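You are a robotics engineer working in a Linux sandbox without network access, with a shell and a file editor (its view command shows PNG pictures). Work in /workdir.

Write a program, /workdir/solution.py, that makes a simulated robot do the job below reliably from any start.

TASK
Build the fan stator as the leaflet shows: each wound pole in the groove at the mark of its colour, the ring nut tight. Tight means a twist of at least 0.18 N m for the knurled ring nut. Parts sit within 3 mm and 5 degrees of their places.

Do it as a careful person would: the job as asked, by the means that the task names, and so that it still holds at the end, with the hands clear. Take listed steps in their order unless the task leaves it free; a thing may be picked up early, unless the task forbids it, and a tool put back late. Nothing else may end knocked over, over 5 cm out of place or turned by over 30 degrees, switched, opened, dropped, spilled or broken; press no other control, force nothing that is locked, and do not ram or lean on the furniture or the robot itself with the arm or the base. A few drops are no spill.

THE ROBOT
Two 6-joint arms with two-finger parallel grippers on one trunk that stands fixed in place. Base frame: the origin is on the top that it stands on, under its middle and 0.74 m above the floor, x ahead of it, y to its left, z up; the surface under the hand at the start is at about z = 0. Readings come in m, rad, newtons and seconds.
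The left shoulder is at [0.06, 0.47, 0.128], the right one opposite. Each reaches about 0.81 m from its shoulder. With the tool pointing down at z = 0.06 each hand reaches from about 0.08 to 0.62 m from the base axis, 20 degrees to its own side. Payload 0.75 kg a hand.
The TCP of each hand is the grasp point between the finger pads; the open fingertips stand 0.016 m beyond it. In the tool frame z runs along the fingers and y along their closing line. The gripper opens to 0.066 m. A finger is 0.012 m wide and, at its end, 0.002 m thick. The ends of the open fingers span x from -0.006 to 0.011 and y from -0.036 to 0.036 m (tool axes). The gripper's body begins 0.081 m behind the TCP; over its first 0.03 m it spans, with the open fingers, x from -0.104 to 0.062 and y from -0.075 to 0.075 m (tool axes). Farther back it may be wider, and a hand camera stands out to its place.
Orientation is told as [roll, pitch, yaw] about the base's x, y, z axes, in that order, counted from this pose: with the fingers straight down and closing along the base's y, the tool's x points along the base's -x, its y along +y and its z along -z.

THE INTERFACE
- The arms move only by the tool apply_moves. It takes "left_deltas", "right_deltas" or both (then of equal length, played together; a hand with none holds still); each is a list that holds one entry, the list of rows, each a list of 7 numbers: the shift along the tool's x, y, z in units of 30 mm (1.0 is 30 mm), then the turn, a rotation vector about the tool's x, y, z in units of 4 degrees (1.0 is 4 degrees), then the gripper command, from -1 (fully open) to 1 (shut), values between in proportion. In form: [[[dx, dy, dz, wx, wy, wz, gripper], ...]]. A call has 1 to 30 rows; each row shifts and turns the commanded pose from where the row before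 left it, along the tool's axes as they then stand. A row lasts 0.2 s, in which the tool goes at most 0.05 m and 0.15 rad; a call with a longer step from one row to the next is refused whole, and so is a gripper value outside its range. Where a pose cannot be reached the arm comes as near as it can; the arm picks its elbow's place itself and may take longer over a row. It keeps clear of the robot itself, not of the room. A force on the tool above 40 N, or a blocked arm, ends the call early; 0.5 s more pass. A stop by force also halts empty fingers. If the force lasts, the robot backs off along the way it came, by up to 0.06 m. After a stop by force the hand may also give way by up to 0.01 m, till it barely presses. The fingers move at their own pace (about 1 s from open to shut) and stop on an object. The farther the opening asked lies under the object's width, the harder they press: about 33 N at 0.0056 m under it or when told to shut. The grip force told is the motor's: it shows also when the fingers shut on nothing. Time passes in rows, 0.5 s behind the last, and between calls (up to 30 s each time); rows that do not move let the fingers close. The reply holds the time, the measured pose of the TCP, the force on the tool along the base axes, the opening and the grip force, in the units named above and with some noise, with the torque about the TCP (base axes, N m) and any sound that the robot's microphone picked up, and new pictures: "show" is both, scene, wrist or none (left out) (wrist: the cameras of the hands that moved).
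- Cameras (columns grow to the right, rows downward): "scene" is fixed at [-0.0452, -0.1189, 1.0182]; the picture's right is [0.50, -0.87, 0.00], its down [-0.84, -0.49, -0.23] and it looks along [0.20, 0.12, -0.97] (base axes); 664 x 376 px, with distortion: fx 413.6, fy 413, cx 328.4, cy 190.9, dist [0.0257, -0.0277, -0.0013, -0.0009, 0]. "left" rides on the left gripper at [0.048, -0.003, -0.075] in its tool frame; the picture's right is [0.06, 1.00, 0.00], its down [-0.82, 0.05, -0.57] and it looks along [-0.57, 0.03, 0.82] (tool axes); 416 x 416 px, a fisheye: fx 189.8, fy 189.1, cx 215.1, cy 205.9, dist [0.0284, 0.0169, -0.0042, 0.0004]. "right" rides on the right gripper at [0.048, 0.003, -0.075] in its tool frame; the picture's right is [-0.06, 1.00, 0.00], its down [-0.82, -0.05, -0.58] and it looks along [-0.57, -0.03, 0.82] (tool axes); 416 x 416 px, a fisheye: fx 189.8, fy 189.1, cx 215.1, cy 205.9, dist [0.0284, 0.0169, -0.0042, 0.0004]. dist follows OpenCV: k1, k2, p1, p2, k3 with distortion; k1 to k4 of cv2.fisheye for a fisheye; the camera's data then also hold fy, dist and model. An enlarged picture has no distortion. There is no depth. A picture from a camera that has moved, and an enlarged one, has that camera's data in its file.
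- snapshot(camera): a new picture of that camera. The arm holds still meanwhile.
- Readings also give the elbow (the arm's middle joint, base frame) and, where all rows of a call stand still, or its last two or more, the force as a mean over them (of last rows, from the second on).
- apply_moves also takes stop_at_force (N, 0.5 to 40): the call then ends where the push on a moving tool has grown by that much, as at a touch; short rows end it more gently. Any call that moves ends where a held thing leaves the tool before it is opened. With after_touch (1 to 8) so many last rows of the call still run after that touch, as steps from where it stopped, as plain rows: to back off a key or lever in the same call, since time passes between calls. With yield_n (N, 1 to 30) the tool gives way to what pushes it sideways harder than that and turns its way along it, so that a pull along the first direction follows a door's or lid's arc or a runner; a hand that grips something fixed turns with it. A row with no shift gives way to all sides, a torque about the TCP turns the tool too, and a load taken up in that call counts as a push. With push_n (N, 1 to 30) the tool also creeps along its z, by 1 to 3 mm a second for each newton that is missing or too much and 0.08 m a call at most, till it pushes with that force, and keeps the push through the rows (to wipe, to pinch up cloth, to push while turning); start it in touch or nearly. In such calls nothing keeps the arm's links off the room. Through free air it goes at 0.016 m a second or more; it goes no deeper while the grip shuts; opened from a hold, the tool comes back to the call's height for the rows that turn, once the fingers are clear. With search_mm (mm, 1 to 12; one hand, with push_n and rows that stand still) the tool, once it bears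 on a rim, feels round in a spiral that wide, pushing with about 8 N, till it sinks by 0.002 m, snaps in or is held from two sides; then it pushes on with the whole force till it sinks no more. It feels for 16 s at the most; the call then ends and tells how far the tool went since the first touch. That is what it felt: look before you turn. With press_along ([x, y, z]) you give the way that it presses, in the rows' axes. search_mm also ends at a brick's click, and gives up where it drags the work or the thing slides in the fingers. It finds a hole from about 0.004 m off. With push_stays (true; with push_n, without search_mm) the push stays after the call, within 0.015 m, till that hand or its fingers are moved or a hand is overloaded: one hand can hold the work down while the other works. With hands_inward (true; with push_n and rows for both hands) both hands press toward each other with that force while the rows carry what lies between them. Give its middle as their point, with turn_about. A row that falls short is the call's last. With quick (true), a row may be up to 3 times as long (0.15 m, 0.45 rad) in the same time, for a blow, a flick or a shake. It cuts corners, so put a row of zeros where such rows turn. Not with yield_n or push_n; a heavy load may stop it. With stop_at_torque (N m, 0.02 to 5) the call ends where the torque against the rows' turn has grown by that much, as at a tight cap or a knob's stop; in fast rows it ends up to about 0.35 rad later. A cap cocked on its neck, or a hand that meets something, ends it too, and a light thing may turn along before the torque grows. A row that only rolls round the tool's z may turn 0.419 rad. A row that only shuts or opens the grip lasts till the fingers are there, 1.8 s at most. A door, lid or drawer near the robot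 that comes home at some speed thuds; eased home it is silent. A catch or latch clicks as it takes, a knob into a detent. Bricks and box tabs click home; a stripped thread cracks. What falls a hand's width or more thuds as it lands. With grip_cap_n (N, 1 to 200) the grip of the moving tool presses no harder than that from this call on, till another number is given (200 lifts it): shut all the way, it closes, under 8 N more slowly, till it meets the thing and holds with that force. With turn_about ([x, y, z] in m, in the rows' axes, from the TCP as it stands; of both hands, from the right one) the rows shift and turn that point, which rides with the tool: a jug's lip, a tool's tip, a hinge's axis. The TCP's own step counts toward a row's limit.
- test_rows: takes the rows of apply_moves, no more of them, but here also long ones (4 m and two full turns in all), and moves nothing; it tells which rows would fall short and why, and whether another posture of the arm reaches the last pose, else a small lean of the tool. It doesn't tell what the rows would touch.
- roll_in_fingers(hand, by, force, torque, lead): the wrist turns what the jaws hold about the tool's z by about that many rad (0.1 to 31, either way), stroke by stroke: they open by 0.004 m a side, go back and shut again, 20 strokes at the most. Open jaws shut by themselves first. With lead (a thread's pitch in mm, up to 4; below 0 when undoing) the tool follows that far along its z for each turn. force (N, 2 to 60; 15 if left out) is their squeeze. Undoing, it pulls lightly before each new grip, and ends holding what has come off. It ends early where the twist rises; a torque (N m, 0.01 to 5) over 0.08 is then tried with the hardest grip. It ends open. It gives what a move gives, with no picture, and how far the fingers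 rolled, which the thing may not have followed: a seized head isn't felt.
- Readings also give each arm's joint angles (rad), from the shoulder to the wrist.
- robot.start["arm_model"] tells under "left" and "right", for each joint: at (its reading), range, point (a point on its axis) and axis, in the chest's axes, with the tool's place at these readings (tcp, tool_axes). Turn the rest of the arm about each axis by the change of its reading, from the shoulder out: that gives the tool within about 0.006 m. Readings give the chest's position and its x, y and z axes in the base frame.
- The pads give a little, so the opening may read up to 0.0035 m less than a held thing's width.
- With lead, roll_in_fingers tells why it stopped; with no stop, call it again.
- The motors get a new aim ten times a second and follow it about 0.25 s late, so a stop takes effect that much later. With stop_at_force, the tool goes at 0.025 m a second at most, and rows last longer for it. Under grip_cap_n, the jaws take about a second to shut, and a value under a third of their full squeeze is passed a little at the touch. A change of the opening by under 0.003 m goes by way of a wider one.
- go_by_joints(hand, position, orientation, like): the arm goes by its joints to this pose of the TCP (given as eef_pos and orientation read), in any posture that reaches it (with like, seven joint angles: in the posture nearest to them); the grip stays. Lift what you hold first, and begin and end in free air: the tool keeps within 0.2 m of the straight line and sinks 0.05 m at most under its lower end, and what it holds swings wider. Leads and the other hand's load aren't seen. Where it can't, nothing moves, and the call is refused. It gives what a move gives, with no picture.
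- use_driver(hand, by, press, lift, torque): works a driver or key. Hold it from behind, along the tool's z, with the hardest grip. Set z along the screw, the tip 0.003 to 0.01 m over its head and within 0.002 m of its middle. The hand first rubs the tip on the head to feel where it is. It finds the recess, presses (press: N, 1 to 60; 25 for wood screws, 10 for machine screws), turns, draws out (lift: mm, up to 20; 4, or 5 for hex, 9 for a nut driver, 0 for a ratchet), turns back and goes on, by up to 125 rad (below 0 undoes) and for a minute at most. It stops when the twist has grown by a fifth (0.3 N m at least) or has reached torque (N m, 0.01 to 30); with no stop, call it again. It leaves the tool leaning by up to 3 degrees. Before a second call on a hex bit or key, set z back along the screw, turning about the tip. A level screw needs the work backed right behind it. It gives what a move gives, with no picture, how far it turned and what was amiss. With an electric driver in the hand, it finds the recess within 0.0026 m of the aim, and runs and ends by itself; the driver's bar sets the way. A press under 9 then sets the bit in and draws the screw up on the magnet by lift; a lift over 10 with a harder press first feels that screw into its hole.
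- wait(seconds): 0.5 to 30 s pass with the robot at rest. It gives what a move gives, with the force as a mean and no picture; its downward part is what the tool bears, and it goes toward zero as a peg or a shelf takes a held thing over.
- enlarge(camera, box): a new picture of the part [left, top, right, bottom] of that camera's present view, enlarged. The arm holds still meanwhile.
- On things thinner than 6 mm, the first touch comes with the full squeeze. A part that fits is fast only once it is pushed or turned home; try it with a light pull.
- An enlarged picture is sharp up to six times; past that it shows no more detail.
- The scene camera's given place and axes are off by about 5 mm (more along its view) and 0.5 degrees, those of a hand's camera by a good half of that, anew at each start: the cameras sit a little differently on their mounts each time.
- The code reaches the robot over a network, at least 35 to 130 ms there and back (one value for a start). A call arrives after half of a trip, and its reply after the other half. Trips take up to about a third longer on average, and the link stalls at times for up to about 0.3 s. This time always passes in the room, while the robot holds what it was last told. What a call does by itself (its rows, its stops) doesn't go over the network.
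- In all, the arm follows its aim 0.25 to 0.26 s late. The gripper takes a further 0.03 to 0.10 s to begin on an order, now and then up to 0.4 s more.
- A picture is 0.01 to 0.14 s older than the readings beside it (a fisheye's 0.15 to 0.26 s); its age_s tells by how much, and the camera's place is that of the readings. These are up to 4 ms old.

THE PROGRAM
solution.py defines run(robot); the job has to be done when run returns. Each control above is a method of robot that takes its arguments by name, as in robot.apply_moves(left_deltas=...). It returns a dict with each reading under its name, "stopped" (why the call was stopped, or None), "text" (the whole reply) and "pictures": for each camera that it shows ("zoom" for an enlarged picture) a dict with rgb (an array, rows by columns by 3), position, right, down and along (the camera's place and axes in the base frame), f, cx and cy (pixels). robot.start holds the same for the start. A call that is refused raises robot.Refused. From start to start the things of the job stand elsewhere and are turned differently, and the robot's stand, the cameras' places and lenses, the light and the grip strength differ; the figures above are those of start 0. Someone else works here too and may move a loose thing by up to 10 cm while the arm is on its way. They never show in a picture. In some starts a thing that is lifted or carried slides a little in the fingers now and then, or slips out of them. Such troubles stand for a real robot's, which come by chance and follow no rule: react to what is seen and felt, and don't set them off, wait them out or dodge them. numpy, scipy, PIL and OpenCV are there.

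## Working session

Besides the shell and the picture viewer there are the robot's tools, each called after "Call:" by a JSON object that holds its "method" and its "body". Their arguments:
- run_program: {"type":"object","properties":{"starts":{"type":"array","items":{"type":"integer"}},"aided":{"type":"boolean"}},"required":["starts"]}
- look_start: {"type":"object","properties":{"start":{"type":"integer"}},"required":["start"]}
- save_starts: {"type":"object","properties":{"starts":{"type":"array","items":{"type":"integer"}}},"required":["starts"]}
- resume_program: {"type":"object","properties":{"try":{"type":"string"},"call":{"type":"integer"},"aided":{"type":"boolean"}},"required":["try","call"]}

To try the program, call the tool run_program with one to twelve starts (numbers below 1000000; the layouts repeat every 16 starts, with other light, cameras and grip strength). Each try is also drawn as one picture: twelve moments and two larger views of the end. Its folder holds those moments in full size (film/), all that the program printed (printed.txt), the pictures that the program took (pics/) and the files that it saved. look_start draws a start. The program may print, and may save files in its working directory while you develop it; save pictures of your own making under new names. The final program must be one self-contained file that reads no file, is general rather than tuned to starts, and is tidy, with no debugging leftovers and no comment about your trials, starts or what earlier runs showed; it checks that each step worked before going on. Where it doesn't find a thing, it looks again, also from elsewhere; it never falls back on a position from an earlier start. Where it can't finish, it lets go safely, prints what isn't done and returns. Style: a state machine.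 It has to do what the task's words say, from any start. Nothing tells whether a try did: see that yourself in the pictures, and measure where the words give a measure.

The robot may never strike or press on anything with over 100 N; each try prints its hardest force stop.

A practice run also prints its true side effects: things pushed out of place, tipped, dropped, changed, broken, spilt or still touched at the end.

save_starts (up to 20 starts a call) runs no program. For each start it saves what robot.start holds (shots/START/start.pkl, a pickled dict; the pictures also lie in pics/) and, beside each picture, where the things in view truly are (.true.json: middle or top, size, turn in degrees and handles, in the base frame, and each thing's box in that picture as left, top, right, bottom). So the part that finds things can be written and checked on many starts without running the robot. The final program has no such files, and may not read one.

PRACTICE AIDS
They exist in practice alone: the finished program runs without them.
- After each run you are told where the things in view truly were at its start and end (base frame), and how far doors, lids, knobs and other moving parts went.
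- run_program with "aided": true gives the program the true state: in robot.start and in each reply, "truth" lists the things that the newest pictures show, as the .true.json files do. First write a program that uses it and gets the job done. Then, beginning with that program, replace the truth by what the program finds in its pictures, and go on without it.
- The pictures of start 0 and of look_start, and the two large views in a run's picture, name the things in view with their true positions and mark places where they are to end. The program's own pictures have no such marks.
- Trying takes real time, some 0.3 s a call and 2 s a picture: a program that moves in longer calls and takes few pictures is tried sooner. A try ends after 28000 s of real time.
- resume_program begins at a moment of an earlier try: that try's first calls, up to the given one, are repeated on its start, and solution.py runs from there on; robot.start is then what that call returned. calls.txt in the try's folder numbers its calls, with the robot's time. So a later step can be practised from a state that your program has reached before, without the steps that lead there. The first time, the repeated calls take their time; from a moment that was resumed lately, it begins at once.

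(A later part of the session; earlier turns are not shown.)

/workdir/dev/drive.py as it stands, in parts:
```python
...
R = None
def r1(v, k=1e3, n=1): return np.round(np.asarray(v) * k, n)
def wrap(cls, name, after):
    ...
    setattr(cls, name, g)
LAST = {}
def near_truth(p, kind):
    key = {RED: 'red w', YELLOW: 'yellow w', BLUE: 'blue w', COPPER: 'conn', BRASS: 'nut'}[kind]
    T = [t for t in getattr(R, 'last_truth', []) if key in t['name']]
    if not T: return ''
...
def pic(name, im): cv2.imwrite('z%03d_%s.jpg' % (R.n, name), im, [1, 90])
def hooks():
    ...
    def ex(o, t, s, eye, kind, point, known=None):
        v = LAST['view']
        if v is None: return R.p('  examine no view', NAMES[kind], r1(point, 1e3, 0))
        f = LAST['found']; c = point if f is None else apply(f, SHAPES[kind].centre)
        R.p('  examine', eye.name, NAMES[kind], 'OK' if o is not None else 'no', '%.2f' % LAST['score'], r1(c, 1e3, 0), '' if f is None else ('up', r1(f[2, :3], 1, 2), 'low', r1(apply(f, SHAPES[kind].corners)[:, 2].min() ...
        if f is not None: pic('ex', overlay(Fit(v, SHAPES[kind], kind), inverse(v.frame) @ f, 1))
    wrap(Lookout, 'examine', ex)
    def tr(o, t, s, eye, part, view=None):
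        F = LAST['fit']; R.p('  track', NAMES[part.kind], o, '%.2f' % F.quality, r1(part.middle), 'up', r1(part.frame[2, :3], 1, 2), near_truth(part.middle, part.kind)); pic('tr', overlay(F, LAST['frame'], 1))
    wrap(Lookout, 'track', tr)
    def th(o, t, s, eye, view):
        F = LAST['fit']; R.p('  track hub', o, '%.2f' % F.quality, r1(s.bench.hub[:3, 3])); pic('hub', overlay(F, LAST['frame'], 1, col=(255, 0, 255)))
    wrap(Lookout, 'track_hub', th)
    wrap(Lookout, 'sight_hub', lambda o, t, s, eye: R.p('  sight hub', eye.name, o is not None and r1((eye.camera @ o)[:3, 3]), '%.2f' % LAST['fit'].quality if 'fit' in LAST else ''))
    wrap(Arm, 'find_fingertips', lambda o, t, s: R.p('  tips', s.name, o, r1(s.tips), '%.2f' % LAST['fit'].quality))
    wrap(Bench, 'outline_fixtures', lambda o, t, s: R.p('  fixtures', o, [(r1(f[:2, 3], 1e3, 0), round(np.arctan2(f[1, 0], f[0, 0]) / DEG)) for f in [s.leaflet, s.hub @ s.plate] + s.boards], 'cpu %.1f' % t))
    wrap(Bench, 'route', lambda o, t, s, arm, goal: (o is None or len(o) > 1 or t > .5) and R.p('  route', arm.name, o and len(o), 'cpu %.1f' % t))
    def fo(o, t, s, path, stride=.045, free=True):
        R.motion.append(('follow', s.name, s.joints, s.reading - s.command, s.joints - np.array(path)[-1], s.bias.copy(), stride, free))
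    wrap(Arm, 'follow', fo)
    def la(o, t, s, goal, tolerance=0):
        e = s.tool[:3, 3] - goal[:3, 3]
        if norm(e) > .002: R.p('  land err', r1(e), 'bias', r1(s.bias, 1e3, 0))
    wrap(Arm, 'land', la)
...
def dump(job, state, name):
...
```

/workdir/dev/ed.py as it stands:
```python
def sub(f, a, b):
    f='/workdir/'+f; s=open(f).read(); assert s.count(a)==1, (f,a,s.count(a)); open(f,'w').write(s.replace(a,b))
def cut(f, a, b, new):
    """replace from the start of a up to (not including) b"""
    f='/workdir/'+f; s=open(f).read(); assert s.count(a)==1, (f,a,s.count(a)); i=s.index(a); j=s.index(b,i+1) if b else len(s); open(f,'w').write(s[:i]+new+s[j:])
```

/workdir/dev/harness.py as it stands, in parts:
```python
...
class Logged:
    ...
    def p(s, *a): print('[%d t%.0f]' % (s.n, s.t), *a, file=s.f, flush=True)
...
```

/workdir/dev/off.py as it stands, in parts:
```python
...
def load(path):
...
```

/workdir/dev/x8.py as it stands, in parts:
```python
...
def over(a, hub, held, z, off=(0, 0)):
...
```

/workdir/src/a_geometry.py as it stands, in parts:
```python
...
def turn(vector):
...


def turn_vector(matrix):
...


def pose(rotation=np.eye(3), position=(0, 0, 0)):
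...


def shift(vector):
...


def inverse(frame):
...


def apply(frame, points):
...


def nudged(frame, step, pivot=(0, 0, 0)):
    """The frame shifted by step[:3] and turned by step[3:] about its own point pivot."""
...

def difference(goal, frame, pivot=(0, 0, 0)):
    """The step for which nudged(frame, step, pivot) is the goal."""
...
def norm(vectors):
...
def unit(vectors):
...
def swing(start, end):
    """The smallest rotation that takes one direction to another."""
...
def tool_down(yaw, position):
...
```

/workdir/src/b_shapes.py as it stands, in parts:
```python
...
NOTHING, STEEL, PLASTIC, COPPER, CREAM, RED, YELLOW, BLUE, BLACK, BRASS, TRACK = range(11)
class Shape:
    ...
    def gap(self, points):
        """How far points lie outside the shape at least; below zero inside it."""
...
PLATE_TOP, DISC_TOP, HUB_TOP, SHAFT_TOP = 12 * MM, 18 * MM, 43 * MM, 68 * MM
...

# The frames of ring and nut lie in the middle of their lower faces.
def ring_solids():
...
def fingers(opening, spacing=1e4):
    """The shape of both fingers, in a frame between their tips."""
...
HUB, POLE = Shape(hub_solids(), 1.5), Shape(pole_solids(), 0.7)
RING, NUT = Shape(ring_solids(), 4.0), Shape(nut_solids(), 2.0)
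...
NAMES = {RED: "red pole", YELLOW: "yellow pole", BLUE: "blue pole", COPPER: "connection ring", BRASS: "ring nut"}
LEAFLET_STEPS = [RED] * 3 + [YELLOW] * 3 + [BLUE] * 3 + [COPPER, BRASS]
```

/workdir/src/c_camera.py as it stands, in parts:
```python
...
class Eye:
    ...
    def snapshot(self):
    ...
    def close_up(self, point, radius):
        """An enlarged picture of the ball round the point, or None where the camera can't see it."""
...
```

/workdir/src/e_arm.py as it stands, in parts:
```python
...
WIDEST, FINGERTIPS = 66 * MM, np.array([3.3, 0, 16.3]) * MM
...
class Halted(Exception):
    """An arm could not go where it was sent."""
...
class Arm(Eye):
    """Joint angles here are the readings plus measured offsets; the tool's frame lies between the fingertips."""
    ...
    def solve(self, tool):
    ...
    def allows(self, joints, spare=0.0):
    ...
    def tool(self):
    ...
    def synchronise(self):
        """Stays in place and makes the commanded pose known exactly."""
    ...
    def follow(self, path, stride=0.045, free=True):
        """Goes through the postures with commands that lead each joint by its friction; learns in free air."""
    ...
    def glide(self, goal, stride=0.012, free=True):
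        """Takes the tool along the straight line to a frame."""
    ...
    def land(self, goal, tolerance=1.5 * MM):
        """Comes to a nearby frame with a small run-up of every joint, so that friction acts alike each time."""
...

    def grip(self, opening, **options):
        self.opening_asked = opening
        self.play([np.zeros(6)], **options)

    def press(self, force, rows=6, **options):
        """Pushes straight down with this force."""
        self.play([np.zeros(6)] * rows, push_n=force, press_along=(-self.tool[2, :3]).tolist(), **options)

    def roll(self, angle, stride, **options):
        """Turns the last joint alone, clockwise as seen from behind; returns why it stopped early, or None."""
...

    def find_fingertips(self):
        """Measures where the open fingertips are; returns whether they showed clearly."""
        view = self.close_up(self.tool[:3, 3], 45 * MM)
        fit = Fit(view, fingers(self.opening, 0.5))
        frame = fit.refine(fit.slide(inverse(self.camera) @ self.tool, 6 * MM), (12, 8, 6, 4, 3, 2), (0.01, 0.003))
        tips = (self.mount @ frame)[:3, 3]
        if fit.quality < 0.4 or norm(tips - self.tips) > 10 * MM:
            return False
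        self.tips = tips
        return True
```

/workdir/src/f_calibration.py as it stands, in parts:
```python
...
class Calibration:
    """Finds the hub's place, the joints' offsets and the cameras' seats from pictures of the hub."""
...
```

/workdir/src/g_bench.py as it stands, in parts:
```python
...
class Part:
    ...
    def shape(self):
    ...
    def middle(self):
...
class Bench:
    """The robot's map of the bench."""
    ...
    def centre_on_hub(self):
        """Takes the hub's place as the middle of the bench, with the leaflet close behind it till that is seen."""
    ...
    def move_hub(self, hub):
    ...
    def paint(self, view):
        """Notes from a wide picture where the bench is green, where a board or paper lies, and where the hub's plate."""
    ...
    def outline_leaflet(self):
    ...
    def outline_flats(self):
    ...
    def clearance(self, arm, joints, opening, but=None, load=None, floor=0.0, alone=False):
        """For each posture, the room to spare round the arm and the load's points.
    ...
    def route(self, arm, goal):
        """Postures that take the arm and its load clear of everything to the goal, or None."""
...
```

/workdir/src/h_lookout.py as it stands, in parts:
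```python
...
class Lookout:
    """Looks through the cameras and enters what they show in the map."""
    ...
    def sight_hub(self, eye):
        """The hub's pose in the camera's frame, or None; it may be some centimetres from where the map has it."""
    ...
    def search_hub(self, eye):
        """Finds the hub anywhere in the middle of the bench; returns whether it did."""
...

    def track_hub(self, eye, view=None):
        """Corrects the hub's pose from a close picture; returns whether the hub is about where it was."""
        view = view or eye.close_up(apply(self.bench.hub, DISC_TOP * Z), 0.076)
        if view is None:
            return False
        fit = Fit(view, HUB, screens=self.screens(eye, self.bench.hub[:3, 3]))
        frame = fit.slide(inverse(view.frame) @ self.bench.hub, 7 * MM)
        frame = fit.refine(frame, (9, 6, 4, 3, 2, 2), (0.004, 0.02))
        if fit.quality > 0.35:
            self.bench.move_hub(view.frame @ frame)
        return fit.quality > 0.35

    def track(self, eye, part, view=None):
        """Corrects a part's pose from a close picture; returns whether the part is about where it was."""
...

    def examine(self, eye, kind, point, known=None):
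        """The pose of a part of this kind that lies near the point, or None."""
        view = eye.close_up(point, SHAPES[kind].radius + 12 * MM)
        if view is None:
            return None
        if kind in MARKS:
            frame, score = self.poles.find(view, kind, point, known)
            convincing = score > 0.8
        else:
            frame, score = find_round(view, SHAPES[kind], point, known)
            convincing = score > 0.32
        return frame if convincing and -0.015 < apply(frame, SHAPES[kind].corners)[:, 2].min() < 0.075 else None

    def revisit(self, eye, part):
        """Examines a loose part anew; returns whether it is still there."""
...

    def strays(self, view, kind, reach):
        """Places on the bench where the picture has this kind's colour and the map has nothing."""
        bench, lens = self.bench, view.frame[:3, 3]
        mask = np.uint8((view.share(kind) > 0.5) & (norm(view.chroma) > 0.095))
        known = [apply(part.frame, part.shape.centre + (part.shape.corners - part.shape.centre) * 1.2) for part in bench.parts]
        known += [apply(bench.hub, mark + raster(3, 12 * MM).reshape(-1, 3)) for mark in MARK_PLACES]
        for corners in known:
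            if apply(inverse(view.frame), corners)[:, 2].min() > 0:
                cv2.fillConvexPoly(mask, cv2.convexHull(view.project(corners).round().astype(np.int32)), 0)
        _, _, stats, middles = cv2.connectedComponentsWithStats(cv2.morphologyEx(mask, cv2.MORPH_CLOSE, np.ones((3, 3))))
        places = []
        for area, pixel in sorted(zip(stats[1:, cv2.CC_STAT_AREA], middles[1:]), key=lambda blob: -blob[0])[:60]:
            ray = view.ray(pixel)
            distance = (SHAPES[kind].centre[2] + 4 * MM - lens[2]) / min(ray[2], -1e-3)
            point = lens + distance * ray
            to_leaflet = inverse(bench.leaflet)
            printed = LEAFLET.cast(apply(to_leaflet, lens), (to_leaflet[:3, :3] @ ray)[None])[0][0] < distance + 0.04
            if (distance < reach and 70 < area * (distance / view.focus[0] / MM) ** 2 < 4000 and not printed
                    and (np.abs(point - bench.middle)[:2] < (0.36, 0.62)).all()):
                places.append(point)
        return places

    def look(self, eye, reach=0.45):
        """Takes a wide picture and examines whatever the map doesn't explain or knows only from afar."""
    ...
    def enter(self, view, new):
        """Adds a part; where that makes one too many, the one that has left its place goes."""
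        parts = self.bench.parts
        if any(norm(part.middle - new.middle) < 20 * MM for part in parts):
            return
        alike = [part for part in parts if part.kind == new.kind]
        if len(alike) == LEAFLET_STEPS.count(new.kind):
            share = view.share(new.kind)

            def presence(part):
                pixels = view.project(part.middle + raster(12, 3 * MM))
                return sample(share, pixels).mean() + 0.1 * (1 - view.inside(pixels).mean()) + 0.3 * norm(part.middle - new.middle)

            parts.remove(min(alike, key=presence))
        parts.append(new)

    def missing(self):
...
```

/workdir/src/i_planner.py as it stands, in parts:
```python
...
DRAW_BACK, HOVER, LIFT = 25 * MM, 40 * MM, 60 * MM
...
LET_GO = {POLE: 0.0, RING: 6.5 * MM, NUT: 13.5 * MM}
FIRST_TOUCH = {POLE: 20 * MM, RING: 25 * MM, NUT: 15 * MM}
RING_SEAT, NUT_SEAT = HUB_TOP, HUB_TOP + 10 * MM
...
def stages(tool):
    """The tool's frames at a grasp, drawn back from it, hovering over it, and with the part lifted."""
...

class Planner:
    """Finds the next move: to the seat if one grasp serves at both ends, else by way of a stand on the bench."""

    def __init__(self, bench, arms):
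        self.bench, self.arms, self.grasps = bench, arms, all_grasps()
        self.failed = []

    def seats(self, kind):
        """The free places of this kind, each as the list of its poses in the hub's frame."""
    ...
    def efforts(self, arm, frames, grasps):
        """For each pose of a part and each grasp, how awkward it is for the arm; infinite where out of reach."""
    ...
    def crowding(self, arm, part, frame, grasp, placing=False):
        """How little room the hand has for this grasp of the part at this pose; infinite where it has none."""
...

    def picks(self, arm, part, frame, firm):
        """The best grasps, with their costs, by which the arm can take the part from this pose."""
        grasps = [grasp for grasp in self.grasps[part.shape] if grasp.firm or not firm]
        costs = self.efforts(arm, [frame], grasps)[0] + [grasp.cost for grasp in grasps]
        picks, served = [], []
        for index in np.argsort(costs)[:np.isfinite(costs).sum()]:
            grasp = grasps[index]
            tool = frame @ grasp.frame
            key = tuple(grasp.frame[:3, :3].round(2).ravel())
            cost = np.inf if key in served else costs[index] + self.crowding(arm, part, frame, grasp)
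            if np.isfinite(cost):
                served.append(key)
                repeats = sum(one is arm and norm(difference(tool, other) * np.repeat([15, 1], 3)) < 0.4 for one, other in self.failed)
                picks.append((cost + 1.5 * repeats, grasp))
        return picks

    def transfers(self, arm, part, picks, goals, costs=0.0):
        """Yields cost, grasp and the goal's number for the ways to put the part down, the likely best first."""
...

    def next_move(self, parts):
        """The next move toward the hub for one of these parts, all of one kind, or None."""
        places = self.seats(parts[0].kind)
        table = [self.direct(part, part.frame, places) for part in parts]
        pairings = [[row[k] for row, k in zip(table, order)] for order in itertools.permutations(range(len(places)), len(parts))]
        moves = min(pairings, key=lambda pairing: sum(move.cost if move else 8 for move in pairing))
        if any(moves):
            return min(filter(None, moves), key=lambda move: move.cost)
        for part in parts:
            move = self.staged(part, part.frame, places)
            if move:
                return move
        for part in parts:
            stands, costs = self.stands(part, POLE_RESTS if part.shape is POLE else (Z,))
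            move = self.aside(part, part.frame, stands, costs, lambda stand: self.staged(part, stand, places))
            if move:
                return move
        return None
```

```bash
cd /workdir && cat > src/m_job.py <<'E'
# ---------------------------------------------------------------- the job

# Places that the survey looks at, from the middle of the bench and mirrored for the right side.
SURVEY_PLACES = [(0.10, 0.25), (-0.13, 0.20), (0.0, 0.40), (-0.1, 0.0), (0.22, 0.35), (-0.25, 0.3), (0.05, 0.1)]
# The last joint's angle at the start of a stroke on the nut, and the stroke's length (rad).
STROKE_START, STROKE = -2.7, 5.4
# The twist (N m) that the nut is to get beyond the wrist's own friction; 0.18 counts as tight.
TIGHT = 0.28
MOST_TRIES = 16


class Job:
    """A state machine: each state is a method that returns the next state, or None at the end."""

    def __init__(self, robot):
        self.robot, self.scene = robot, Eye(robot, "scene")
        self.arms = [Arm(robot, side) for side in ("left", "right")]
        self.bench = Bench(self.arms, shift(0.25 * X))
        self.lookout, self.planner = Lookout(self.bench), None
        self.chance = np.random.default_rng(0)
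        self.busy = list(self.arms)
        self.move, self.resume = None, self.find_hub
        self.tries = self.fittings = self.strokes = self.searches = 0
        self.tight = False

    def step(self, state):
        try:
            return state()
        except (Halted, self.robot.Refused) as trouble:
            print("An arm was held up:", trouble)
            self.tries += 1
            return self.recover if self.tries < MOST_TRIES else self.give_up("the arms are held up again and again")

    # ------------------------------------------------------------ moves

    def reach(self, arm, frames, costs=0.0):
        """Takes the arm to the nearest of these tool frames that it can get to; returns whether there was one."""
        joints = arm.solve(np.array(frames))
        costs = np.where(arm.allows(joints), costs + np.abs(joints - arm.joints) @ (1, 1, 1, 0.4, 0.4, 0.25), np.inf)
        order = np.argsort(costs)[:min(80, np.isfinite(costs).sum())]
        if len(order):
            order = order[self.bench.clearance(arm, joints[order], WIDEST, arm.load, floor=0.05) > 0.01]
        return any(self.travel(arm, joints[index]) for index in order[:3])

    def travel(self, arm, joints):
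        way = arm.allows(joints, -0.06) and self.bench.route(arm, joints)
        if way:
            arm.follow(way)
        return bool(way)

    def park(self, arm):
        places = [tool_down(yaw * DEG, (0.34, arm.outward * y, 0.19)) for y in (0.42, 0.36) for yaw in range(-180, 180, 45)]
        parked = self.reach(arm, places, np.repeat([0, 1], 8))
        if parked and arm in self.busy:
            self.busy.remove(arm)
        return parked

    def take_turn(self, arm):
        """Clears the middle of the bench for this arm."""
        for other in self.busy[:]:
            if other is not arm and other in self.arms:
                self.park(other)
        if arm not in self.busy:
            self.busy.append(arm)

    def overlook(self, arm, point, distance, whim=0.0):
        """Aims the hand's camera at the point from above; the whim makes it pick another side each time."""
        leans = np.array([(0, 20), (0, 5), (0, 35), (0, -10), (20, 20), (-20, 20)])
        frames = arm.sightlines(point, distance, leans)
        self.take_turn(arm)
        arm.opening_asked = WIDEST
        slant = np.tile(norm(leans - leans[0]) / 30, len(frames) // len(leans))
        return self.reach(arm, frames, slant + whim * self.chance.random(len(frames)))

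    def nearest_arm(self, point):
        return min(self.arms, key=lambda arm: norm(arm.shoulder - point))

    def withdraw(self, arm, opening):
        """Opens the fingers, draws them back from the part and raises the hand."""
        arm.let_go(opening)
        for frame in stages(arm.tool)[1:3]:
            arm.glide(frame, 0.008, free=False)

    def sight_load(self, arm):
        """Measures how the part sits in the hand; returns whether it is still there."""
        return self.move.grasp.width - arm.opening < 6 * MM and (self.lookout.track(arm, arm.load) or self.lookout.refind(arm))

    # ------------------------------------------------------------ getting to know the place

    def find_hub(self):
        right = self.arms[1]
        for arm in self.arms:
            arm.synchronise()
        found = self.lookout.search_hub(self.scene)
        for attempt in range(4):
            if not found:
                self.bench.middle[1] = -0.1
                self.overlook(right, self.bench.hub[:3, 3] - 0.05 * Y * attempt, 0.33, attempt)
                found = self.lookout.search_hub(right) or self.lookout.search_hub(self.scene)
        if not found:
            return self.give_up("the hub stand was not found")
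        self.bench.centre_on_hub()
        self.resume = self.clear_arms
        return self.clear_arms

    def clear_arms(self):
        for arm in self.arms[::-1] + self.arms[1:]:
            if arm in self.busy:
                self.park(arm)
        for arm in self.busy:
            print(f"The {arm.name} arm has no room to unfold and stays where it is.")
        self.arms = [arm for arm in self.arms if arm not in self.busy]
        self.resume = self.calibrate
        return self.calibrate if self.arms else self.give_up("no arm can move")

    def calibrate(self):
        calibration = Calibration(self.bench.arms, self.bench.hub)
        for arm in self.arms:
            self.take_turn(arm)
            leans = np.array(list(itertools.product((-20, 0, 20), (-5, 15, 35))))
            visited, count, tips_found = [], 0, False
            while count < 6 and len(visited) < 12:
                frames = arm.sightlines(apply(self.bench.hub, DISC_TOP * Z), 0.24 if count else 0.27, leans)
                apart = [norm((arm.solve(frames) - joints) * (2, 2, 2, 1, 1, 0.5)) for joints in visited]
                if not self.reach(arm, frames, -6 * np.min(apart, 0) if visited else 0):
                    break
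                visited.append(arm.joints)
                seen = self.lookout.sight_hub(arm)
                if seen is not None:
                    calibration.add(arm, seen)
                    self.bench.hub = calibration.hub
                    count += 1
                if count >= 4:
                    self.bench.paint(arm.snapshot())
                    tips_found = arm.find_fingertips() if count == 6 or not tips_found else True
            if count < 3:
                return self.give_up(f"the {arm.name} camera could not be calibrated")
        self.bench.centre_on_hub()
        self.bench.outline_leaflet()
        self.planner, self.resume = Planner(self.bench, self.arms), self.survey
        return self.survey

    def survey(self):
        for number, (x, y) in enumerate(SURVEY_PLACES):
            for side in (-1, 1) if number % 2 == 0 else (1, -1):
                point = self.bench.middle + (x, side * y, 0)
                arm = self.nearest_arm(point)
                wanted = self.lookout.missing() or (number < 2 and not self.searches)
                if wanted and self.overlook(arm, point, 0.3, self.searches):
                    self.lookout.look(arm)
        self.bench.outline_leaflet()
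        self.bench.outline_flats()
        self.searches += 1
        self.resume = self.choose
        return self.choose

    # ------------------------------------------------------------ fetching a part

    def choose(self):
        parts = self.bench.parts
        seated = collections.Counter(part.kind for part in parts if part.seat is not None)
        kind = next((kind for kind in LEAFLET_STEPS if seated[kind] < LEAFLET_STEPS.count(kind)), None)
        if kind is None:
            return self.inspect if self.tight else self.visit_nut
        self.tries += 1
        loose = [part for part in parts if part.kind == kind and part.seat is None]
        if self.tries > MOST_TRIES:
            return self.give_up(f"a {NAMES[kind]} could not be " + ("brought to the hub" if loose else "found"))
        if not loose:
            self.tries += 3
            return self.survey
        self.move, self.fittings = self.planner.next_move(loose), 0
        if self.move:
            return self.approach
        self.tries += 3
        for part in loose:
            arm = self.nearest_arm(part.middle)
            if self.overlook(arm, part.middle, 0.2, 1.5):
                self.lookout.check_on(arm, part)
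        return self.choose

    def approach(self):
        _, arm, part, grasp, _, _ = self.move
        self.take_turn(arm)
        arm.opening_asked = grasp.opening
        planned = part.frame @ grasp.frame
        if not self.travel(arm, arm.solve(stages(planned)[2])):
            self.planner.failed.append((arm, planned))
            return self.choose
        self.lookout.check_on(arm, part)
        if part not in self.bench.parts:
            return self.choose
        if part.shape is not POLE:
            part.frame = spun_like(part.frame, planned @ inverse(grasp.frame))
        moved = difference(part.frame @ grasp.frame, planned)
        unchanged = norm(moved[:3]) < 18 * MM and norm(moved[3:]) < 12 * DEG
        return self.grasp if unchanged and self.planner.allows(arm, part, part.frame, grasp) else self.choose

    def grasp(self):
        _, arm, part, grasp, _, _ = self.move
        arm.glide(stages(part.frame @ grasp.frame)[1])
        planned = part.frame @ grasp.frame
        if not self.lookout.track(arm, part) or norm(difference(part.frame @ grasp.frame, planned)[:3]) > 9 * MM:
            arm.glide(shift(HOVER * Z) @ arm.tool)
            return self.choose
        arm.close_in(part.frame @ grasp.frame)
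        arm.grip(0, grip_cap_n=200)
        if not -4.5 * MM < arm.opening - grasp.width < 3 * MM:
            self.planner.failed.append((arm, planned))
            self.withdraw(arm, grasp.opening)
            return self.choose
        arm.take(part, centred(inverse(arm.tool) @ part.frame, grasp))
        arm.glide(shift(LIFT * Z) @ arm.tool, 0.008)
        if not self.sight_load(arm):
            self.planner.failed.append((arm, planned))
            return self.lose
        return self.carry if self.move.stand is None else self.set_down

    def lose(self):
        """The part is no longer seen in the fingers."""
        arm, part = self.move.arm, self.move.part
        print(f"The {part.name} has left the fingers.")
        if arm.opening > 5 * MM and self.move.stand is None:
            return self.put_aside
        self.bench.parts.remove(part)
        arm.load = part.hold = None
        arm.glide(shift(max(0.11 - arm.tool[2, 3], 0) * Z) @ arm.tool)
        arm.grip(WIDEST)
        self.lookout.look(arm)
        for point in (part.middle, self.bench.middle):
            if self.lookout.missing() and self.overlook(arm, point * (1, 1, 0), 0.26):
                self.lookout.look(arm)
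        return self.choose

    def put_aside(self):
        """Finds a stand for a part in the hand that can't go where it was meant to."""
        arm, part = self.move.arm, self.move.part
        self.tries += 1
        grasp = self.move.grasp._replace(frame=inverse(part.hold))
        stand = self.planner.any_stand(arm, part, grasp)
        if stand is None or self.tries > MOST_TRIES:
            return self.give_up(f"the {part.name} could not be put down")
        self.move = self.move._replace(stand=stand, seat=None)
        return self.set_down

    def set_down(self):
        _, arm, part, grasp, stand, _ = self.move
        if not self.travel(arm, arm.solve(shift(LIFT * Z) @ stand @ inverse(part.hold))):
            self.planner.failed.append((arm, stand @ inverse(part.hold)))
            return self.put_aside
        if not self.sight_load(arm) and arm.opening < 5 * MM:
            return self.lose
        self.lookout.look(arm, 0.25)
        if self.bench.gap(apply(stand, part.shape.corners), part).min() < 4 * MM:
            return self.put_aside
        arm.glide(shift(8 * MM * Z) @ stand @ inverse(part.hold))
        arm.press(3)
        self.withdraw(arm, min(grasp.opening, grasp.width + 12 * MM))
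        self.lookout.check_on(arm, part)
        return self.choose

    # ------------------------------------------------------------ fitting a part to the hub

    def aim(self, height):
        """The tool's frame that puts the held part this far above its seat."""
        part = self.move.part
        play = 0.5 * MM * X * (part.shape is POLE)
        return self.bench.hub @ self.move.seat @ shift(play + height * Z) @ inverse(part.hold)

    def misfit(self, part, seat):
        """How far a part's inner end lies beside its seat, how far above it, and by what angle it is off."""
        frame = inverse(self.bench.hub @ seat) @ part.frame
        if part.shape is not POLE:
            return norm(frame[:2, 3]), frame[2, 3], np.arccos(min(frame[2, 2], 1))
        off = apply(frame, DOVETAIL) - DOVETAIL
        return norm(off[:2] - (0.4 * MM, 0)), off[2], norm(turn_vector(frame[:3, :3]))

    def measure(self):
        """Measures held part and hub from one place; returns whether the part is still in the hand."""
        arm, part = self.move.arm, self.move.part
        if self.move.grasp.width - arm.opening > 6 * MM:
            return False
        view = arm.close_up(apply(part.frame, DOVETAIL + 15 * MM * Z), 36 * MM) if part.shape is POLE else None
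        held = self.lookout.track(arm, part, view) or self.lookout.refind(arm)
        if not self.lookout.track_hub(arm, view) and not self.lookout.spot_hub(arm):
            raise Halted("the hub is not to be seen")
        return held

    def carry(self):
        arm, part = self.move.arm, self.move.part
        height = LET_GO[part.shape] + LIFT
        if part.shape is NUT:
            ahead = arm.solve(self.aim(height))[5] * arm.signs[5] - STROKE_START
            self.move = self.move._replace(seat=self.move.seat @ pose(turn(Z * np.nan_to_num(ahead))))
        if not self.travel(arm, arm.solve(self.aim(height))):
            return self.put_aside
        if not self.sight_load(arm):
            return self.lose
        if not self.lookout.track_hub(arm) and not self.lookout.spot_hub(arm):
            raise Halted("the hub is not to be seen")
        return self.align

    def align(self):
        """Brings the part over its seat, till the pictures show it there."""
        arm, part = self.move.arm, self.move.part
        self.fittings += 1
        height = FIRST_TOUCH[part.shape] + 12 * MM
        if self.fittings > 6 or not arm.allows(arm.solve(np.array([self.aim(height), self.aim(0)])), -0.06).all():
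            arm.glide(shift(30 * MM * Z) @ arm.tool)
            return self.put_aside
        arm.glide(self.aim(height), 0.008)
        for _ in range(4):
            arm.land(self.aim(height), 0.8 * MM)
            if not self.measure():
                return self.lose
            beside, _, angle = self.misfit(part, self.move.seat)
            if beside < 1.2 * MM and angle < 2 * DEG:
                break
        return self.lower

    def lower(self):
        """Lets the part down till it bears, feels for the opening if need be, and measures how deep it went."""
        arm, part = self.move.arm, self.move.part
        touch, deep = FIRST_TOUCH[part.shape], LET_GO[part.shape] + 1.8 * MM
        arm.glide(self.aim(touch + 2.5 * MM), 0.004)
        arm.press(3.5)
        for _ in range(3):
            if not self.measure():
                return self.lose
            beside, height, angle = self.misfit(part, self.move.seat)
            if height < deep and beside < 1.6 * MM and angle < (3 if part.shape is NUT else 7) * DEG:
                return self.start_nut if part.shape is NUT else self.release
            if part.shape is NUT or beside > 3.5 * MM or angle > 7 * DEG:
                break
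            if height > touch - 3 * MM:
                arm.press(4, rows=3, search_mm=3)
            else:
                arm.glide(self.aim(height), 0.003, free=False)
                arm.press(6)
        arm.glide(shift((touch + 12 * MM - height) * Z) @ arm.tool, 0.005, free=False)
        return self.align

    def release(self):
        _, arm, part, grasp, _, seat = self.move
        self.withdraw(arm, min(grasp.width + 10 * MM, WIDEST))
        part.frame = self.bench.hub @ seat
        if not self.is_seated(arm, part, seat):
            self.lookout.check_on(arm, part)
            return self.choose
        part.seat, self.tries = seat, 0
        return self.choose

    def is_seated(self, arm, part, seat):
        if not self.lookout.track(arm, part) or not self.lookout.track_hub(arm):
            return False
        beside, height, angle = self.misfit(part, seat)
        return beside < 2 * MM and abs(height) < 2.2 * MM and angle < 4.5 * DEG

    # ------------------------------------------------------------ screwing the nut down

    @property
    def nut(self):
        return next(part for part in self.bench.parts if part.kind == BRASS)

    def start_nut(self):
        """Turns the nut onto the thread before it is let go for the first time."""
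        arm, nut = self.move.arm, self.move.part
        arm.grip(0, grip_cap_n=12)
        arm.roll(STROKE_START + STROKE - arm.joints[5] * arm.signs[5], 0.3, push_n=3)
        arm.synchronise()
        arm.let_go(40 * MM)
        nut.seat, self.strokes = inverse(self.bench.hub) @ nut.frame, 0
        return self.screw

    def visit_nut(self):
        """Comes back to a nut that is on the shaft but not yet tight."""
        arm = self.move.arm
        self.take_turn(arm)
        arm.opening_asked = 40 * MM
        if not self.travel(arm, arm.solve(shift(HOVER * Z) @ self.over_nut())):
            raise Halted("there is no way to the nut")
        self.lookout.track_hub(arm)
        self.lookout.track(arm, self.nut)
        arm.glide(self.over_nut(), 0.008, free=False)
        return self.screw

    def over_nut(self):
        """The tool's frame at the start of a stroke: the last joint's axis is the nut's, the fingertips clear the ring."""
        arm, foot = self.move.arm, self.nut.frame[:3, 3]
        height = max(foot[2] + 2.5 * MM, apply(self.bench.hub, NUT_SEAT * Z)[2] + 3.5 * MM) - foot[2]
        upright = pose(self.bench.hub[:3, :3], foot) @ tool_down(0, height * Z)
        offset = shift(arm.tips * (1, 1, 0))
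        ahead = arm.solve(upright @ offset)[5] * arm.signs[5] - STROKE_START
        return upright @ pose(turn(-Z * ahead)) @ offset

    def screw(self):
        """One stroke: back with open fingers, a look at the nut, and forward under a light grip."""
        arm, nut = self.move.arm, self.nut
        self.strokes += 1
        arm.let_go(40 * MM)
        arm.roll(STROKE_START - arm.joints[5] * arm.signs[5], 0.41)
        seen = self.lookout.track_hub(arm) and self.lookout.track(arm, nut)
        beside, height, angle = self.misfit(nut, shift(NUT_SEAT * Z))
        idle = self.strokes > 3 + (FIRST_TOUCH[NUT] - height) / (0.8 * MM)
        if not seen or beside > 2.5 * MM or angle > 8 * DEG or (idle and height > 11 * MM):
            print("The ring nut has not caught the thread.")
            nut.seat = None
            self.withdraw(arm, 40 * MM)
            self.lookout.check_on(arm, nut)
            return self.choose
        if idle:
            return self.give_up("the ring nut does not go down")
        nut.seat = inverse(self.bench.hub) @ nut.frame
        arm.close_in(self.over_nut())
        arm.grip(0, grip_cap_n=10)
        stopped = arm.roll(STROKE - 1.0 * (height < 2.2 * MM), 0.3, stop_at_torque=0.12)
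        return self.tighten if stopped and height < 3 * MM else self.screw

    def tighten(self):
        """Grips hard and turns in small steps till the wrist feels the twist."""
        arm = self.move.arm
        arm.grip(0, grip_cap_n=200)
        twist = 0.0
        for _ in range(30):
            if arm.joints[5] * arm.signs[5] > STROKE_START + STROKE + 0.2 or arm.opening < 24 * MM:
                break
            arm.roll(0.02 if twist > 0.1 else 0.05, 0.05)
            twist = arm.torque[2] - 0.06
            if twist > TIGHT:
                self.tight = True
                arm.synchronise()
                self.withdraw(arm, 42 * MM)
                self.nut.seat = shift(NUT_SEAT * Z)
                return self.inspect
        arm.synchronise()
        return self.screw

    # ------------------------------------------------------------ ends

    def inspect(self):
        """Looks the finished stator over and clears the hands away."""
        arm = self.move.arm
        faults = self.bench.parts[:]
        for whim in range(3):
            if faults and self.overlook(arm, apply(self.bench.hub, HUB_TOP * Z), 0.17, whim) and self.lookout.track_hub(arm):
                faults = [part for part in faults if not self.sits(arm, part)]
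        self.park(arm)
        for part in faults:
            print(f"Not done: a {part.name} does not show on its seat.")
        if not faults:
            print("The stator is built and the ring nut is tight.")
        return None

    def sits(self, arm, part):
        seen = self.lookout.track(arm, part)
        beside, height, angle = self.misfit(part, part.seat)
        part.frame = self.bench.hub @ part.seat
        return seen and np.hypot(beside, height) < 3 * MM and angle < 5 * DEG

    def recover(self):
        """Gets the hands back into free air after a stop."""
        for arm in self.busy:
            if arm in self.arms and arm.tool[2, 3] < 0.1:
                arm.synchronise()
                if not arm.load and arm.opening_asked < arm.opening:
                    arm.let_go(arm.opening + 10 * MM)
                arm.rise(0.1 - arm.tool[2, 3])
        return self.put_aside if any(arm.load for arm in self.arms) else self.resume

    def give_up(self, reason):
        """Lets go of what is held, clears the hands away and tells what is left to do."""
        for arm in self.arms:
            with contextlib.suppress(Halted, self.robot.Refused):
                if arm.load:
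                    arm.press(3)
                    arm.press(3)
                if arm.tool[2, 3] < 0.1 or arm.load:
                    arm.let_go(min(arm.opening + 12 * MM, WIDEST))
                    arm.rise(0.06)
                self.park(arm)
        left = collections.Counter(NAMES[kind] for kind in LEAFLET_STEPS)
        left.subtract(part.name for part in self.bench.parts if part.seat is not None)
        print(f"Not done, because {reason}. Still to fit:", ", ".join(left.elements()) or "nothing", "- the nut is not tight.")
        return None


def run(robot):
    job = Job(robot)
    state = job.find_hub
    while state:
        state = job.step(state)
E
cd dev && python - <<'E'
from ed import *
sub('src/e_arm.py','''    def grip(self, opening, **options):
        self.opening_asked = opening
        self.play([np.zeros(6)], **options)
''','''    def close_in(self, goal):
        """Comes to a frame close to things, and puts right what friction has left over."""
        for tolerance in (0.8 * MM, 1.6 * MM, 2.5 * MM):
            if norm(self.tool[:3, 3] - goal[:3, 3]) > tolerance:
                self.glide(goal, 0.005, free=False)

    def rise(self, height):
        """Raises the tool, leaning it where the arm's reach ends."""
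        start, toward = self.tool, np.cross(Z, unit((self.shoulder - self.tool[:3, 3]) * (1, 1, 0)))
        goals = [nudged(start, np.r_[Z * height, toward * lean * DEG]) for lean in (0, 10, -10, 20, -20, 30)]
        self.glide(next((goal for goal in goals if self.allows(self.solve(goal), -0.1)), start), 0.008, free=False)

    def grip(self, opening, **options):
        self.opening_asked = opening
        self.play([np.zeros(6)], **options)

    def take(self, part, hold):
        self.load, part.hold, part.seat = part, hold, None

    def let_go(self, opening):
        if self.load:
            self.load.hold = self.load = None
        if self.opening_asked != opening:
            self.grip(opening)
''')
sub('src/e_arm.py','''press_along=(-self.tool[2, :3]).tolist(), **options)
''','''press_along=(-self.tool[2, :3]).tolist(), **options)
        self.synchronise()
''')
sub('src/e_arm.py','''    def find_fingertips(self):''','''    def sightlines(self, point, distance, leans):
        """Tool frames all round, leaning by these degrees about x and y, from which the camera looks at the point."""
        sight = self.mount[:3, :3] @ (0, -np.sin(15 * DEG), np.cos(15 * DEG))
        focus = shift(self.tips - self.mount[:3, 3] - distance * sight)
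        return np.array([tool_down(yaw * DEG, point) @ pose(turn(np.r_[lean, 0] * DEG)) @ focus
                         for yaw in range(0, 360, 20) for lean in leans])

    def find_fingertips(self):''')
sub('src/b_shapes.py','''# The frames of ring and nut''','''DOVETAIL = np.array([23, 0, 5]) * MM


# The frames of ring and nut''')
sub('src/i_planner.py','''class Planner:''','''def spun_like(frame, other):
    """The pose of a round part, spun about its own axis to be most like the other."""
    return pose(swing(other[:3, 2], frame[:3, 2]) @ other[:3, :3], frame[:3, 3])


def centred(hold, grasp):
    """A part's pose in the tool's frame once the closing fingers have pushed it to their middle."""
    return shift(-Y * apply(hold, grasp.frame[:3, 3])[1]) @ hold


class Planner:''')
sub('src/i_planner.py','''    def picks(self''','''    def allows(self, arm, part, frame, grasp):
        return np.isfinite(self.efforts(arm, [frame], [grasp])[0, 0]) and np.isfinite(self.crowding(arm, part, frame, grasp))

    def repeats(self, arm, tool):
        """How often the arm has failed at about this frame of the tool."""
        return sum(one is arm and norm(difference(tool, other) * np.repeat([15, 1], 3)) < 0.4 for one, other in self.failed)

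    def picks(self''')
cut('src/i_planner.py','            tool = frame @ grasp.frame\n','        return picks','''            key = tuple(grasp.frame[:3, :3].round(2).ravel())
            cost = np.inf if key in served else costs[index] + self.crowding(arm, part, frame, grasp)
            if np.isfinite(cost):
                served.append(key)
                picks.append((cost + 1.5 * self.repeats(arm, frame @ grasp.frame), grasp))
''')
sub('src/i_planner.py','''    def next_move(self''','''    def any_stand(self, arm, part, grasp):
        """A stand, upright if may be, for a part that the arm holds by this grasp, or None."""
        for ups in ((Z,), POLE_RESTS[1:] if part.shape is POLE else ()):
            if len(ups):
                stands, costs = self.stands(part, ups)
                for _, _, goal in self.transfers(arm, part, [(0, grasp)], stands, costs):
                    if not self.repeats(arm, stands[goal] @ grasp.frame):
                        return stands[goal]
        return None

    def next_move(self''')
sub('src/h_lookout.py','''    def track_hub(self''','''    def spot_hub(self, eye):
        """Finds a hub that has been pushed aside; returns whether it did."""
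        seen = self.sight_hub(eye)
        if seen is not None:
            self.bench.move_hub(eye.camera @ seen)
        return seen is not None

    def track_hub(self''')
sub('src/h_lookout.py','''    def examine(self''','''    def refind(self, arm):
        """Finds the pose of a part that has shifted in the fingers; returns whether it did."""
        part, before = arm.load, arm.load.frame
        view = arm.close_up(part.middle, part.shape.radius + 14 * MM)
        pivots = [arm.tool @ pose(turn(Y * angle * DEG)) @ part.hold for angle in (-12, 12, -25, 25, -40, 40)]
        for part.frame in pivots + [shift(arm.tool[:3, 2] * slide * MM) @ before for slide in (5, -5)]:
            if self.track(arm, part, view):
                return True
        part.frame = before
        return False

    def examine(self''')
sub('src/h_lookout.py','''    def strays(self''','''    def check_on(self, eye, part):
        """Brings the map up to date for a loose part and its surroundings."""
        near = [other for other in self.bench.parts
                if other is not part and other.seat is None and norm(other.middle - part.middle) < 0.075]
        if not self.revisit(eye, part):
            self.bench.parts.remove(part)
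        for other in near:
            self.revisit(eye, other)
        self.look(eye, 0.3)

    def strays(self''')
sub('src/h_lookout.py','''            parts.remove(min(alike, key=presence))''','''            parts.remove(min((part for part in alike), key=lambda part: presence(part) + (part.hold is not None)))''')
sub('src/h_lookout.py','(part for part in alike)','alike')
sub('dev/drive.py',"""    wrap(Bench, 'outline_fixtures', lambda o, t, s: R.p('  fixtures', o, ""","""    def nm(o, t, s, parts):
        R.p('  PLAN', o and ('%.1f' % o.cost, o.arm.name, o.part.name, r1(o.part.middle, 1e3, 0), 'up', r1(o.part.frame[2, :3], 1, 1), 'z', r1(o.grasp.frame[:3, 2], 1, 1), 'y', r1(o.grasp.frame[:3, 1], 1, 0), r1(o.grasp.frame[:3, 3], 1e3, 0), 'op %.0f' % (o.grasp.opening * 1e3), 'seat' if o.stand is None else ('stand', r1(apply(o.stand, o.part.shape.centre), 1e3, 0), r1(o.stand[2, :3], 1, 1))), 'cpu %.1f' % t)
    wrap(Planner, 'next_move', nm)
    wrap(Job, 'misfit', lambda o, t, s, part, seat: R.p('  MISFIT %.1f %.1f %.1f' % (o[0] * 1e3, o[1] * 1e3, o[2] / DEG), r1(apply(inverse(s.bench.hub @ seat) @ part.frame, DOVETAIL * (part.shape is POLE))[:2] - DOVETAIL[:2] * (part.shape is POLE)), r1(turn_vector((inverse(s.bench.hub @ seat) @ part.frame)[:3, :3]), 1 / DEG)))
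    wrap(Arm, 'close_in', lambda o, t, s, goal: R.p('  close_in err', r1((inverse(goal) @ s.tool)[:3, 3]), r1(turn_vector((inverse(goal) @ s.tool)[:3, :3]), 1 / DEG)))
    wrap(Bench, 'outline_flats', lambda o, t, s: R.p('  fixtures', """)
sub('dev/drive.py',"""        if f is not None: pic('ex'""","""        if DATA: pickle.dump(({k: (x.astype(np.float16) if k == 'rgb' else x) for k, x in vars(v).items() if k not in ('chroma', 'light', 'tint')}, kind, point, R.last_truth), open('ex%03d.pkl' % R.n, 'wb'))
        if f is not None: pic('ex'""")
sub('dev/drive.py',"LAST = {}","LAST = {}; DATA = False")
sub('dev/drive.py',"""near_truth(part.middle, part.kind)); pic""","""near_truth(part.middle, part.kind), '' if part.hold is None else ('hold', r1(inverse(part.hold)[:3, 3]), r1(inverse(part.hold)[:3, 2], 1, 2))); pic""")
sub('dev/drive.py',"""def r1(v, k=1e3, n=1): return np.round(np.asarray(v) * k, n)""","""class V(str):
    __repr__ = str.__str__
def r1(v, k=1e3, n=1): return V('[' + ' '.join('%.*f' % (n, x) for x in np.ravel(v) * k) + ']')""")
sub('dev/drive.py',"""def th(o, t, s, eye, view):""","def th(o, t, s, eye, view=None):")
E
cat > ../solution.py <<'E'
import sys; sys.path.insert(0, '/workdir/dev')
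import drive
drive.DATA = True
def run(robot): drive.run(robot)
E
python -c "import drive"
```

```text
(no output)
```

Call:
{"method": "run_program", "body": {"starts": [6,5], "aided": true}}

```text
start 6: the program ran to its end; ended at 1419 s after 1009 calls; force stops 0; side effects: none; picture: runs/026_start6/film.png
truly, at the start (base frame, m): red wound pole middle [0.348, 0.205, 0.031], turned 26.0 degrees; yellow wound pole middle [0.231, 0.294, 0.031], turned 125.0 degrees; blue wound pole middle [0.276, -0.26, 0.031], turned 74.0 degrees; red wound pole middle [0.161, 0.085, 0.023], turned -86.0 degrees; yellow wound pole middle [0.163, -0.271, 0.023], turned -85.0 degrees; blue wound pole middle [0.406, 0.267, 0.023], turned 24.0 degrees; red wound pole middle [0.215, -0.138, 0.031], turned 171.0 degrees; yellow wound pole middle [0.292, 0.109, 0.031], turned -51.0 degrees; blue wound pole middle [0.231, 0.205, 0.031], turned -179.0 degrees; connection ring middle [0.317, -0.149, 0.013], turned -144.0 degrees; knurled ring nut middle [0.355, -0.255, 0.015], turned 41.0 degrees; stator hub stand middle [0.27, -0.01, 0.034], turned -90.0 degrees; stator leaflet middle [0.5, -0.01, 0.133], turned -90.0 degrees; ring board middle [0.281, -0.222, 0.004], turned -75.0 degrees; pole board middle [0.27, 0.205, 0.004], turned -90.0 degrees
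truly, at the end (base frame, m): red wound pole middle [0.243, -0.083, 0.019], turned -154.0 degrees; yellow wound pole middle [0.231, 0.294, 0.031], turned 125.0 degrees; blue wound pole middle [0.278, -0.279, 0.031], turned 75.0 degrees; red wound pole middle [0.099, -0.052, 0.041], turned 144.0 degrees; yellow wound pole middle [0.156, -0.108, 0.046], turned -54.0 degrees; blue wound pole middle [0.406, 0.267, 0.023], turned 24.0 degrees; red wound pole middle [0.129, -0.114, 0.041], turned -92.0 degrees; yellow wound pole middle [0.092, -0.078, 0.041], turned -173.0 degrees; blue wound pole middle [0.231, 0.205, 0.031], turned -179.0 degrees; connection ring middle [0.316, -0.166, 0.013], turned -142.0 degrees; knurled ring nut middle [0.356, -0.272, 0.015], turned 42.0 degrees; ring board middle [0.281, -0.241, 0.004], turned -74.0 degrees; pole board middle [0.27, 0.205, 0.004], turned -90.0 degrees; flux tin middle [0.59, -0.59, 0.018], turned -78.0 degrees; varnish tin middle [0.64, 0.52, 0.06], turned -78.0 degrees; grease tin middle [0.66, -0.51, 0.03], turned -78.0 degrees
The yellow pole has left the fingers.
The yellow pole has left the fingers.
The yellow pole has left the fingers.
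An arm was held up: the hub is not to be seen
An arm was held up: the hub is not to be seen
Not done, because the arms are held up again and again. Still to fit: red pole, red pole, yellow pole, yellow pole, yellow pole, blue pole, blue pole, blue pole, connection ring, ring nut - the nut is not tight.

start 5: the program ran to its end; ended at 1757 s after 1314 calls; force stops 0; side effects: none; picture: runs/026_start5/film.png
truly, at the start (base frame, m): red wound pole middle [0.296, 0.339, 0.031], turned -87.0 degrees; yellow wound pole middle [0.252, 0.421, 0.031], turned -170.0 degrees; blue wound pole middle [0.099, -0.153, 0.023], turned 31.0 degrees; red wound pole middle [0.123, 0.179, 0.023], turned -46.0 degrees; yellow wound pole middle [0.125, -0.265, 0.023], turned 151.0 degrees; blue wound pole middle [0.355, 0.451, 0.012], turned -174.0 degrees; red wound pole middle [0.151, -0.013, 0.023], turned 110.0 degrees; yellow wound pole middle [0.309, 0.248, 0.031], turned 173.0 degrees; blue wound pole middle [0.237, 0.327, 0.031], turned 171.0 degrees; connection ring middle [0.256, -0.029, 0.013], turned -75.0 degrees; knurled ring nut middle [0.287, -0.186, 0.015], turned -1.0 degrees; ring board middle [0.264, -0.128, 0.004], turned -86.0 degrees; stator hub stand middle [0.27, 0.09, 0.034], turned -90.0 degrees; pole board middle [0.276, 0.32, 0.004], turned -100.0 degrees; stator leaflet middle [0.53, 0.076, 0.133], turned -81.0 degrees
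truly, at the end (base frame, m): red wound pole middle [0.346, 0.077, 0.012], turned 43.0 degrees; yellow wound pole middle [0.223, 0.235, 0.047], turned 114.0 degrees; blue wound pole middle [0.242, 0.159, 0.043], turned -85.0 degrees; red wound pole middle [0.201, 0.188, 0.044], turned -160.0 degrees; yellow wound pole middle [0.217, 0.166, 0.043], turned -121.0 degrees; blue wound pole middle [0.272, 0.221, 0.046], turned 34.0 degrees; red wound pole middle [0.266, 0.17, 0.043], turned -48.0 degrees; yellow wound pole middle [0.278, 0.195, 0.045], turned -7.0 degrees; blue wound pole middle [0.153, 0.347, 0.015], turned -14.0 degrees; connection ring middle [0.256, -0.029, 0.013], turned -75.0 degrees; knurled ring nut middle [0.287, -0.186, 0.015], turned -1.0 degrees; pole board middle [0.276, 0.334, 0.004], turned -98.0 degrees; stator hub stand middle [0.239, 0.199, 0.038], turned -76.0 degrees; flux tin middle [0.59, -0.49, 0.018], turned -78.0 degrees; ring board middle [0.264, -0.128, 0.004], turned -86.0 degrees; grease tin middle [0.66, -0.41, 0.03], turned -78.0 degrees
The blue pole has left the fingers.
An arm was held up: stopped in row 2 (left hand): the held thing left the tool; the commanded pose is now the measured one
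The blue pole has left the fingers.
An arm was held up: stopped in row 9 (left hand): the held thing left the tool; the commanded pose is now the measured one
The blue pole has left the fingers.
An arm was held up: the hub is not to be seen
An arm was held up: the hub is not to be seen
An arm was held up: the hub is not to be seen
An arm was held up: the hub is not to be seen
Not done, because the arms are held up again and again. Still to fit: red pole, red pole, yellow pole, yellow pole, blue pole, blue pole, connection ring, ring nut - the nut is not tight.
```

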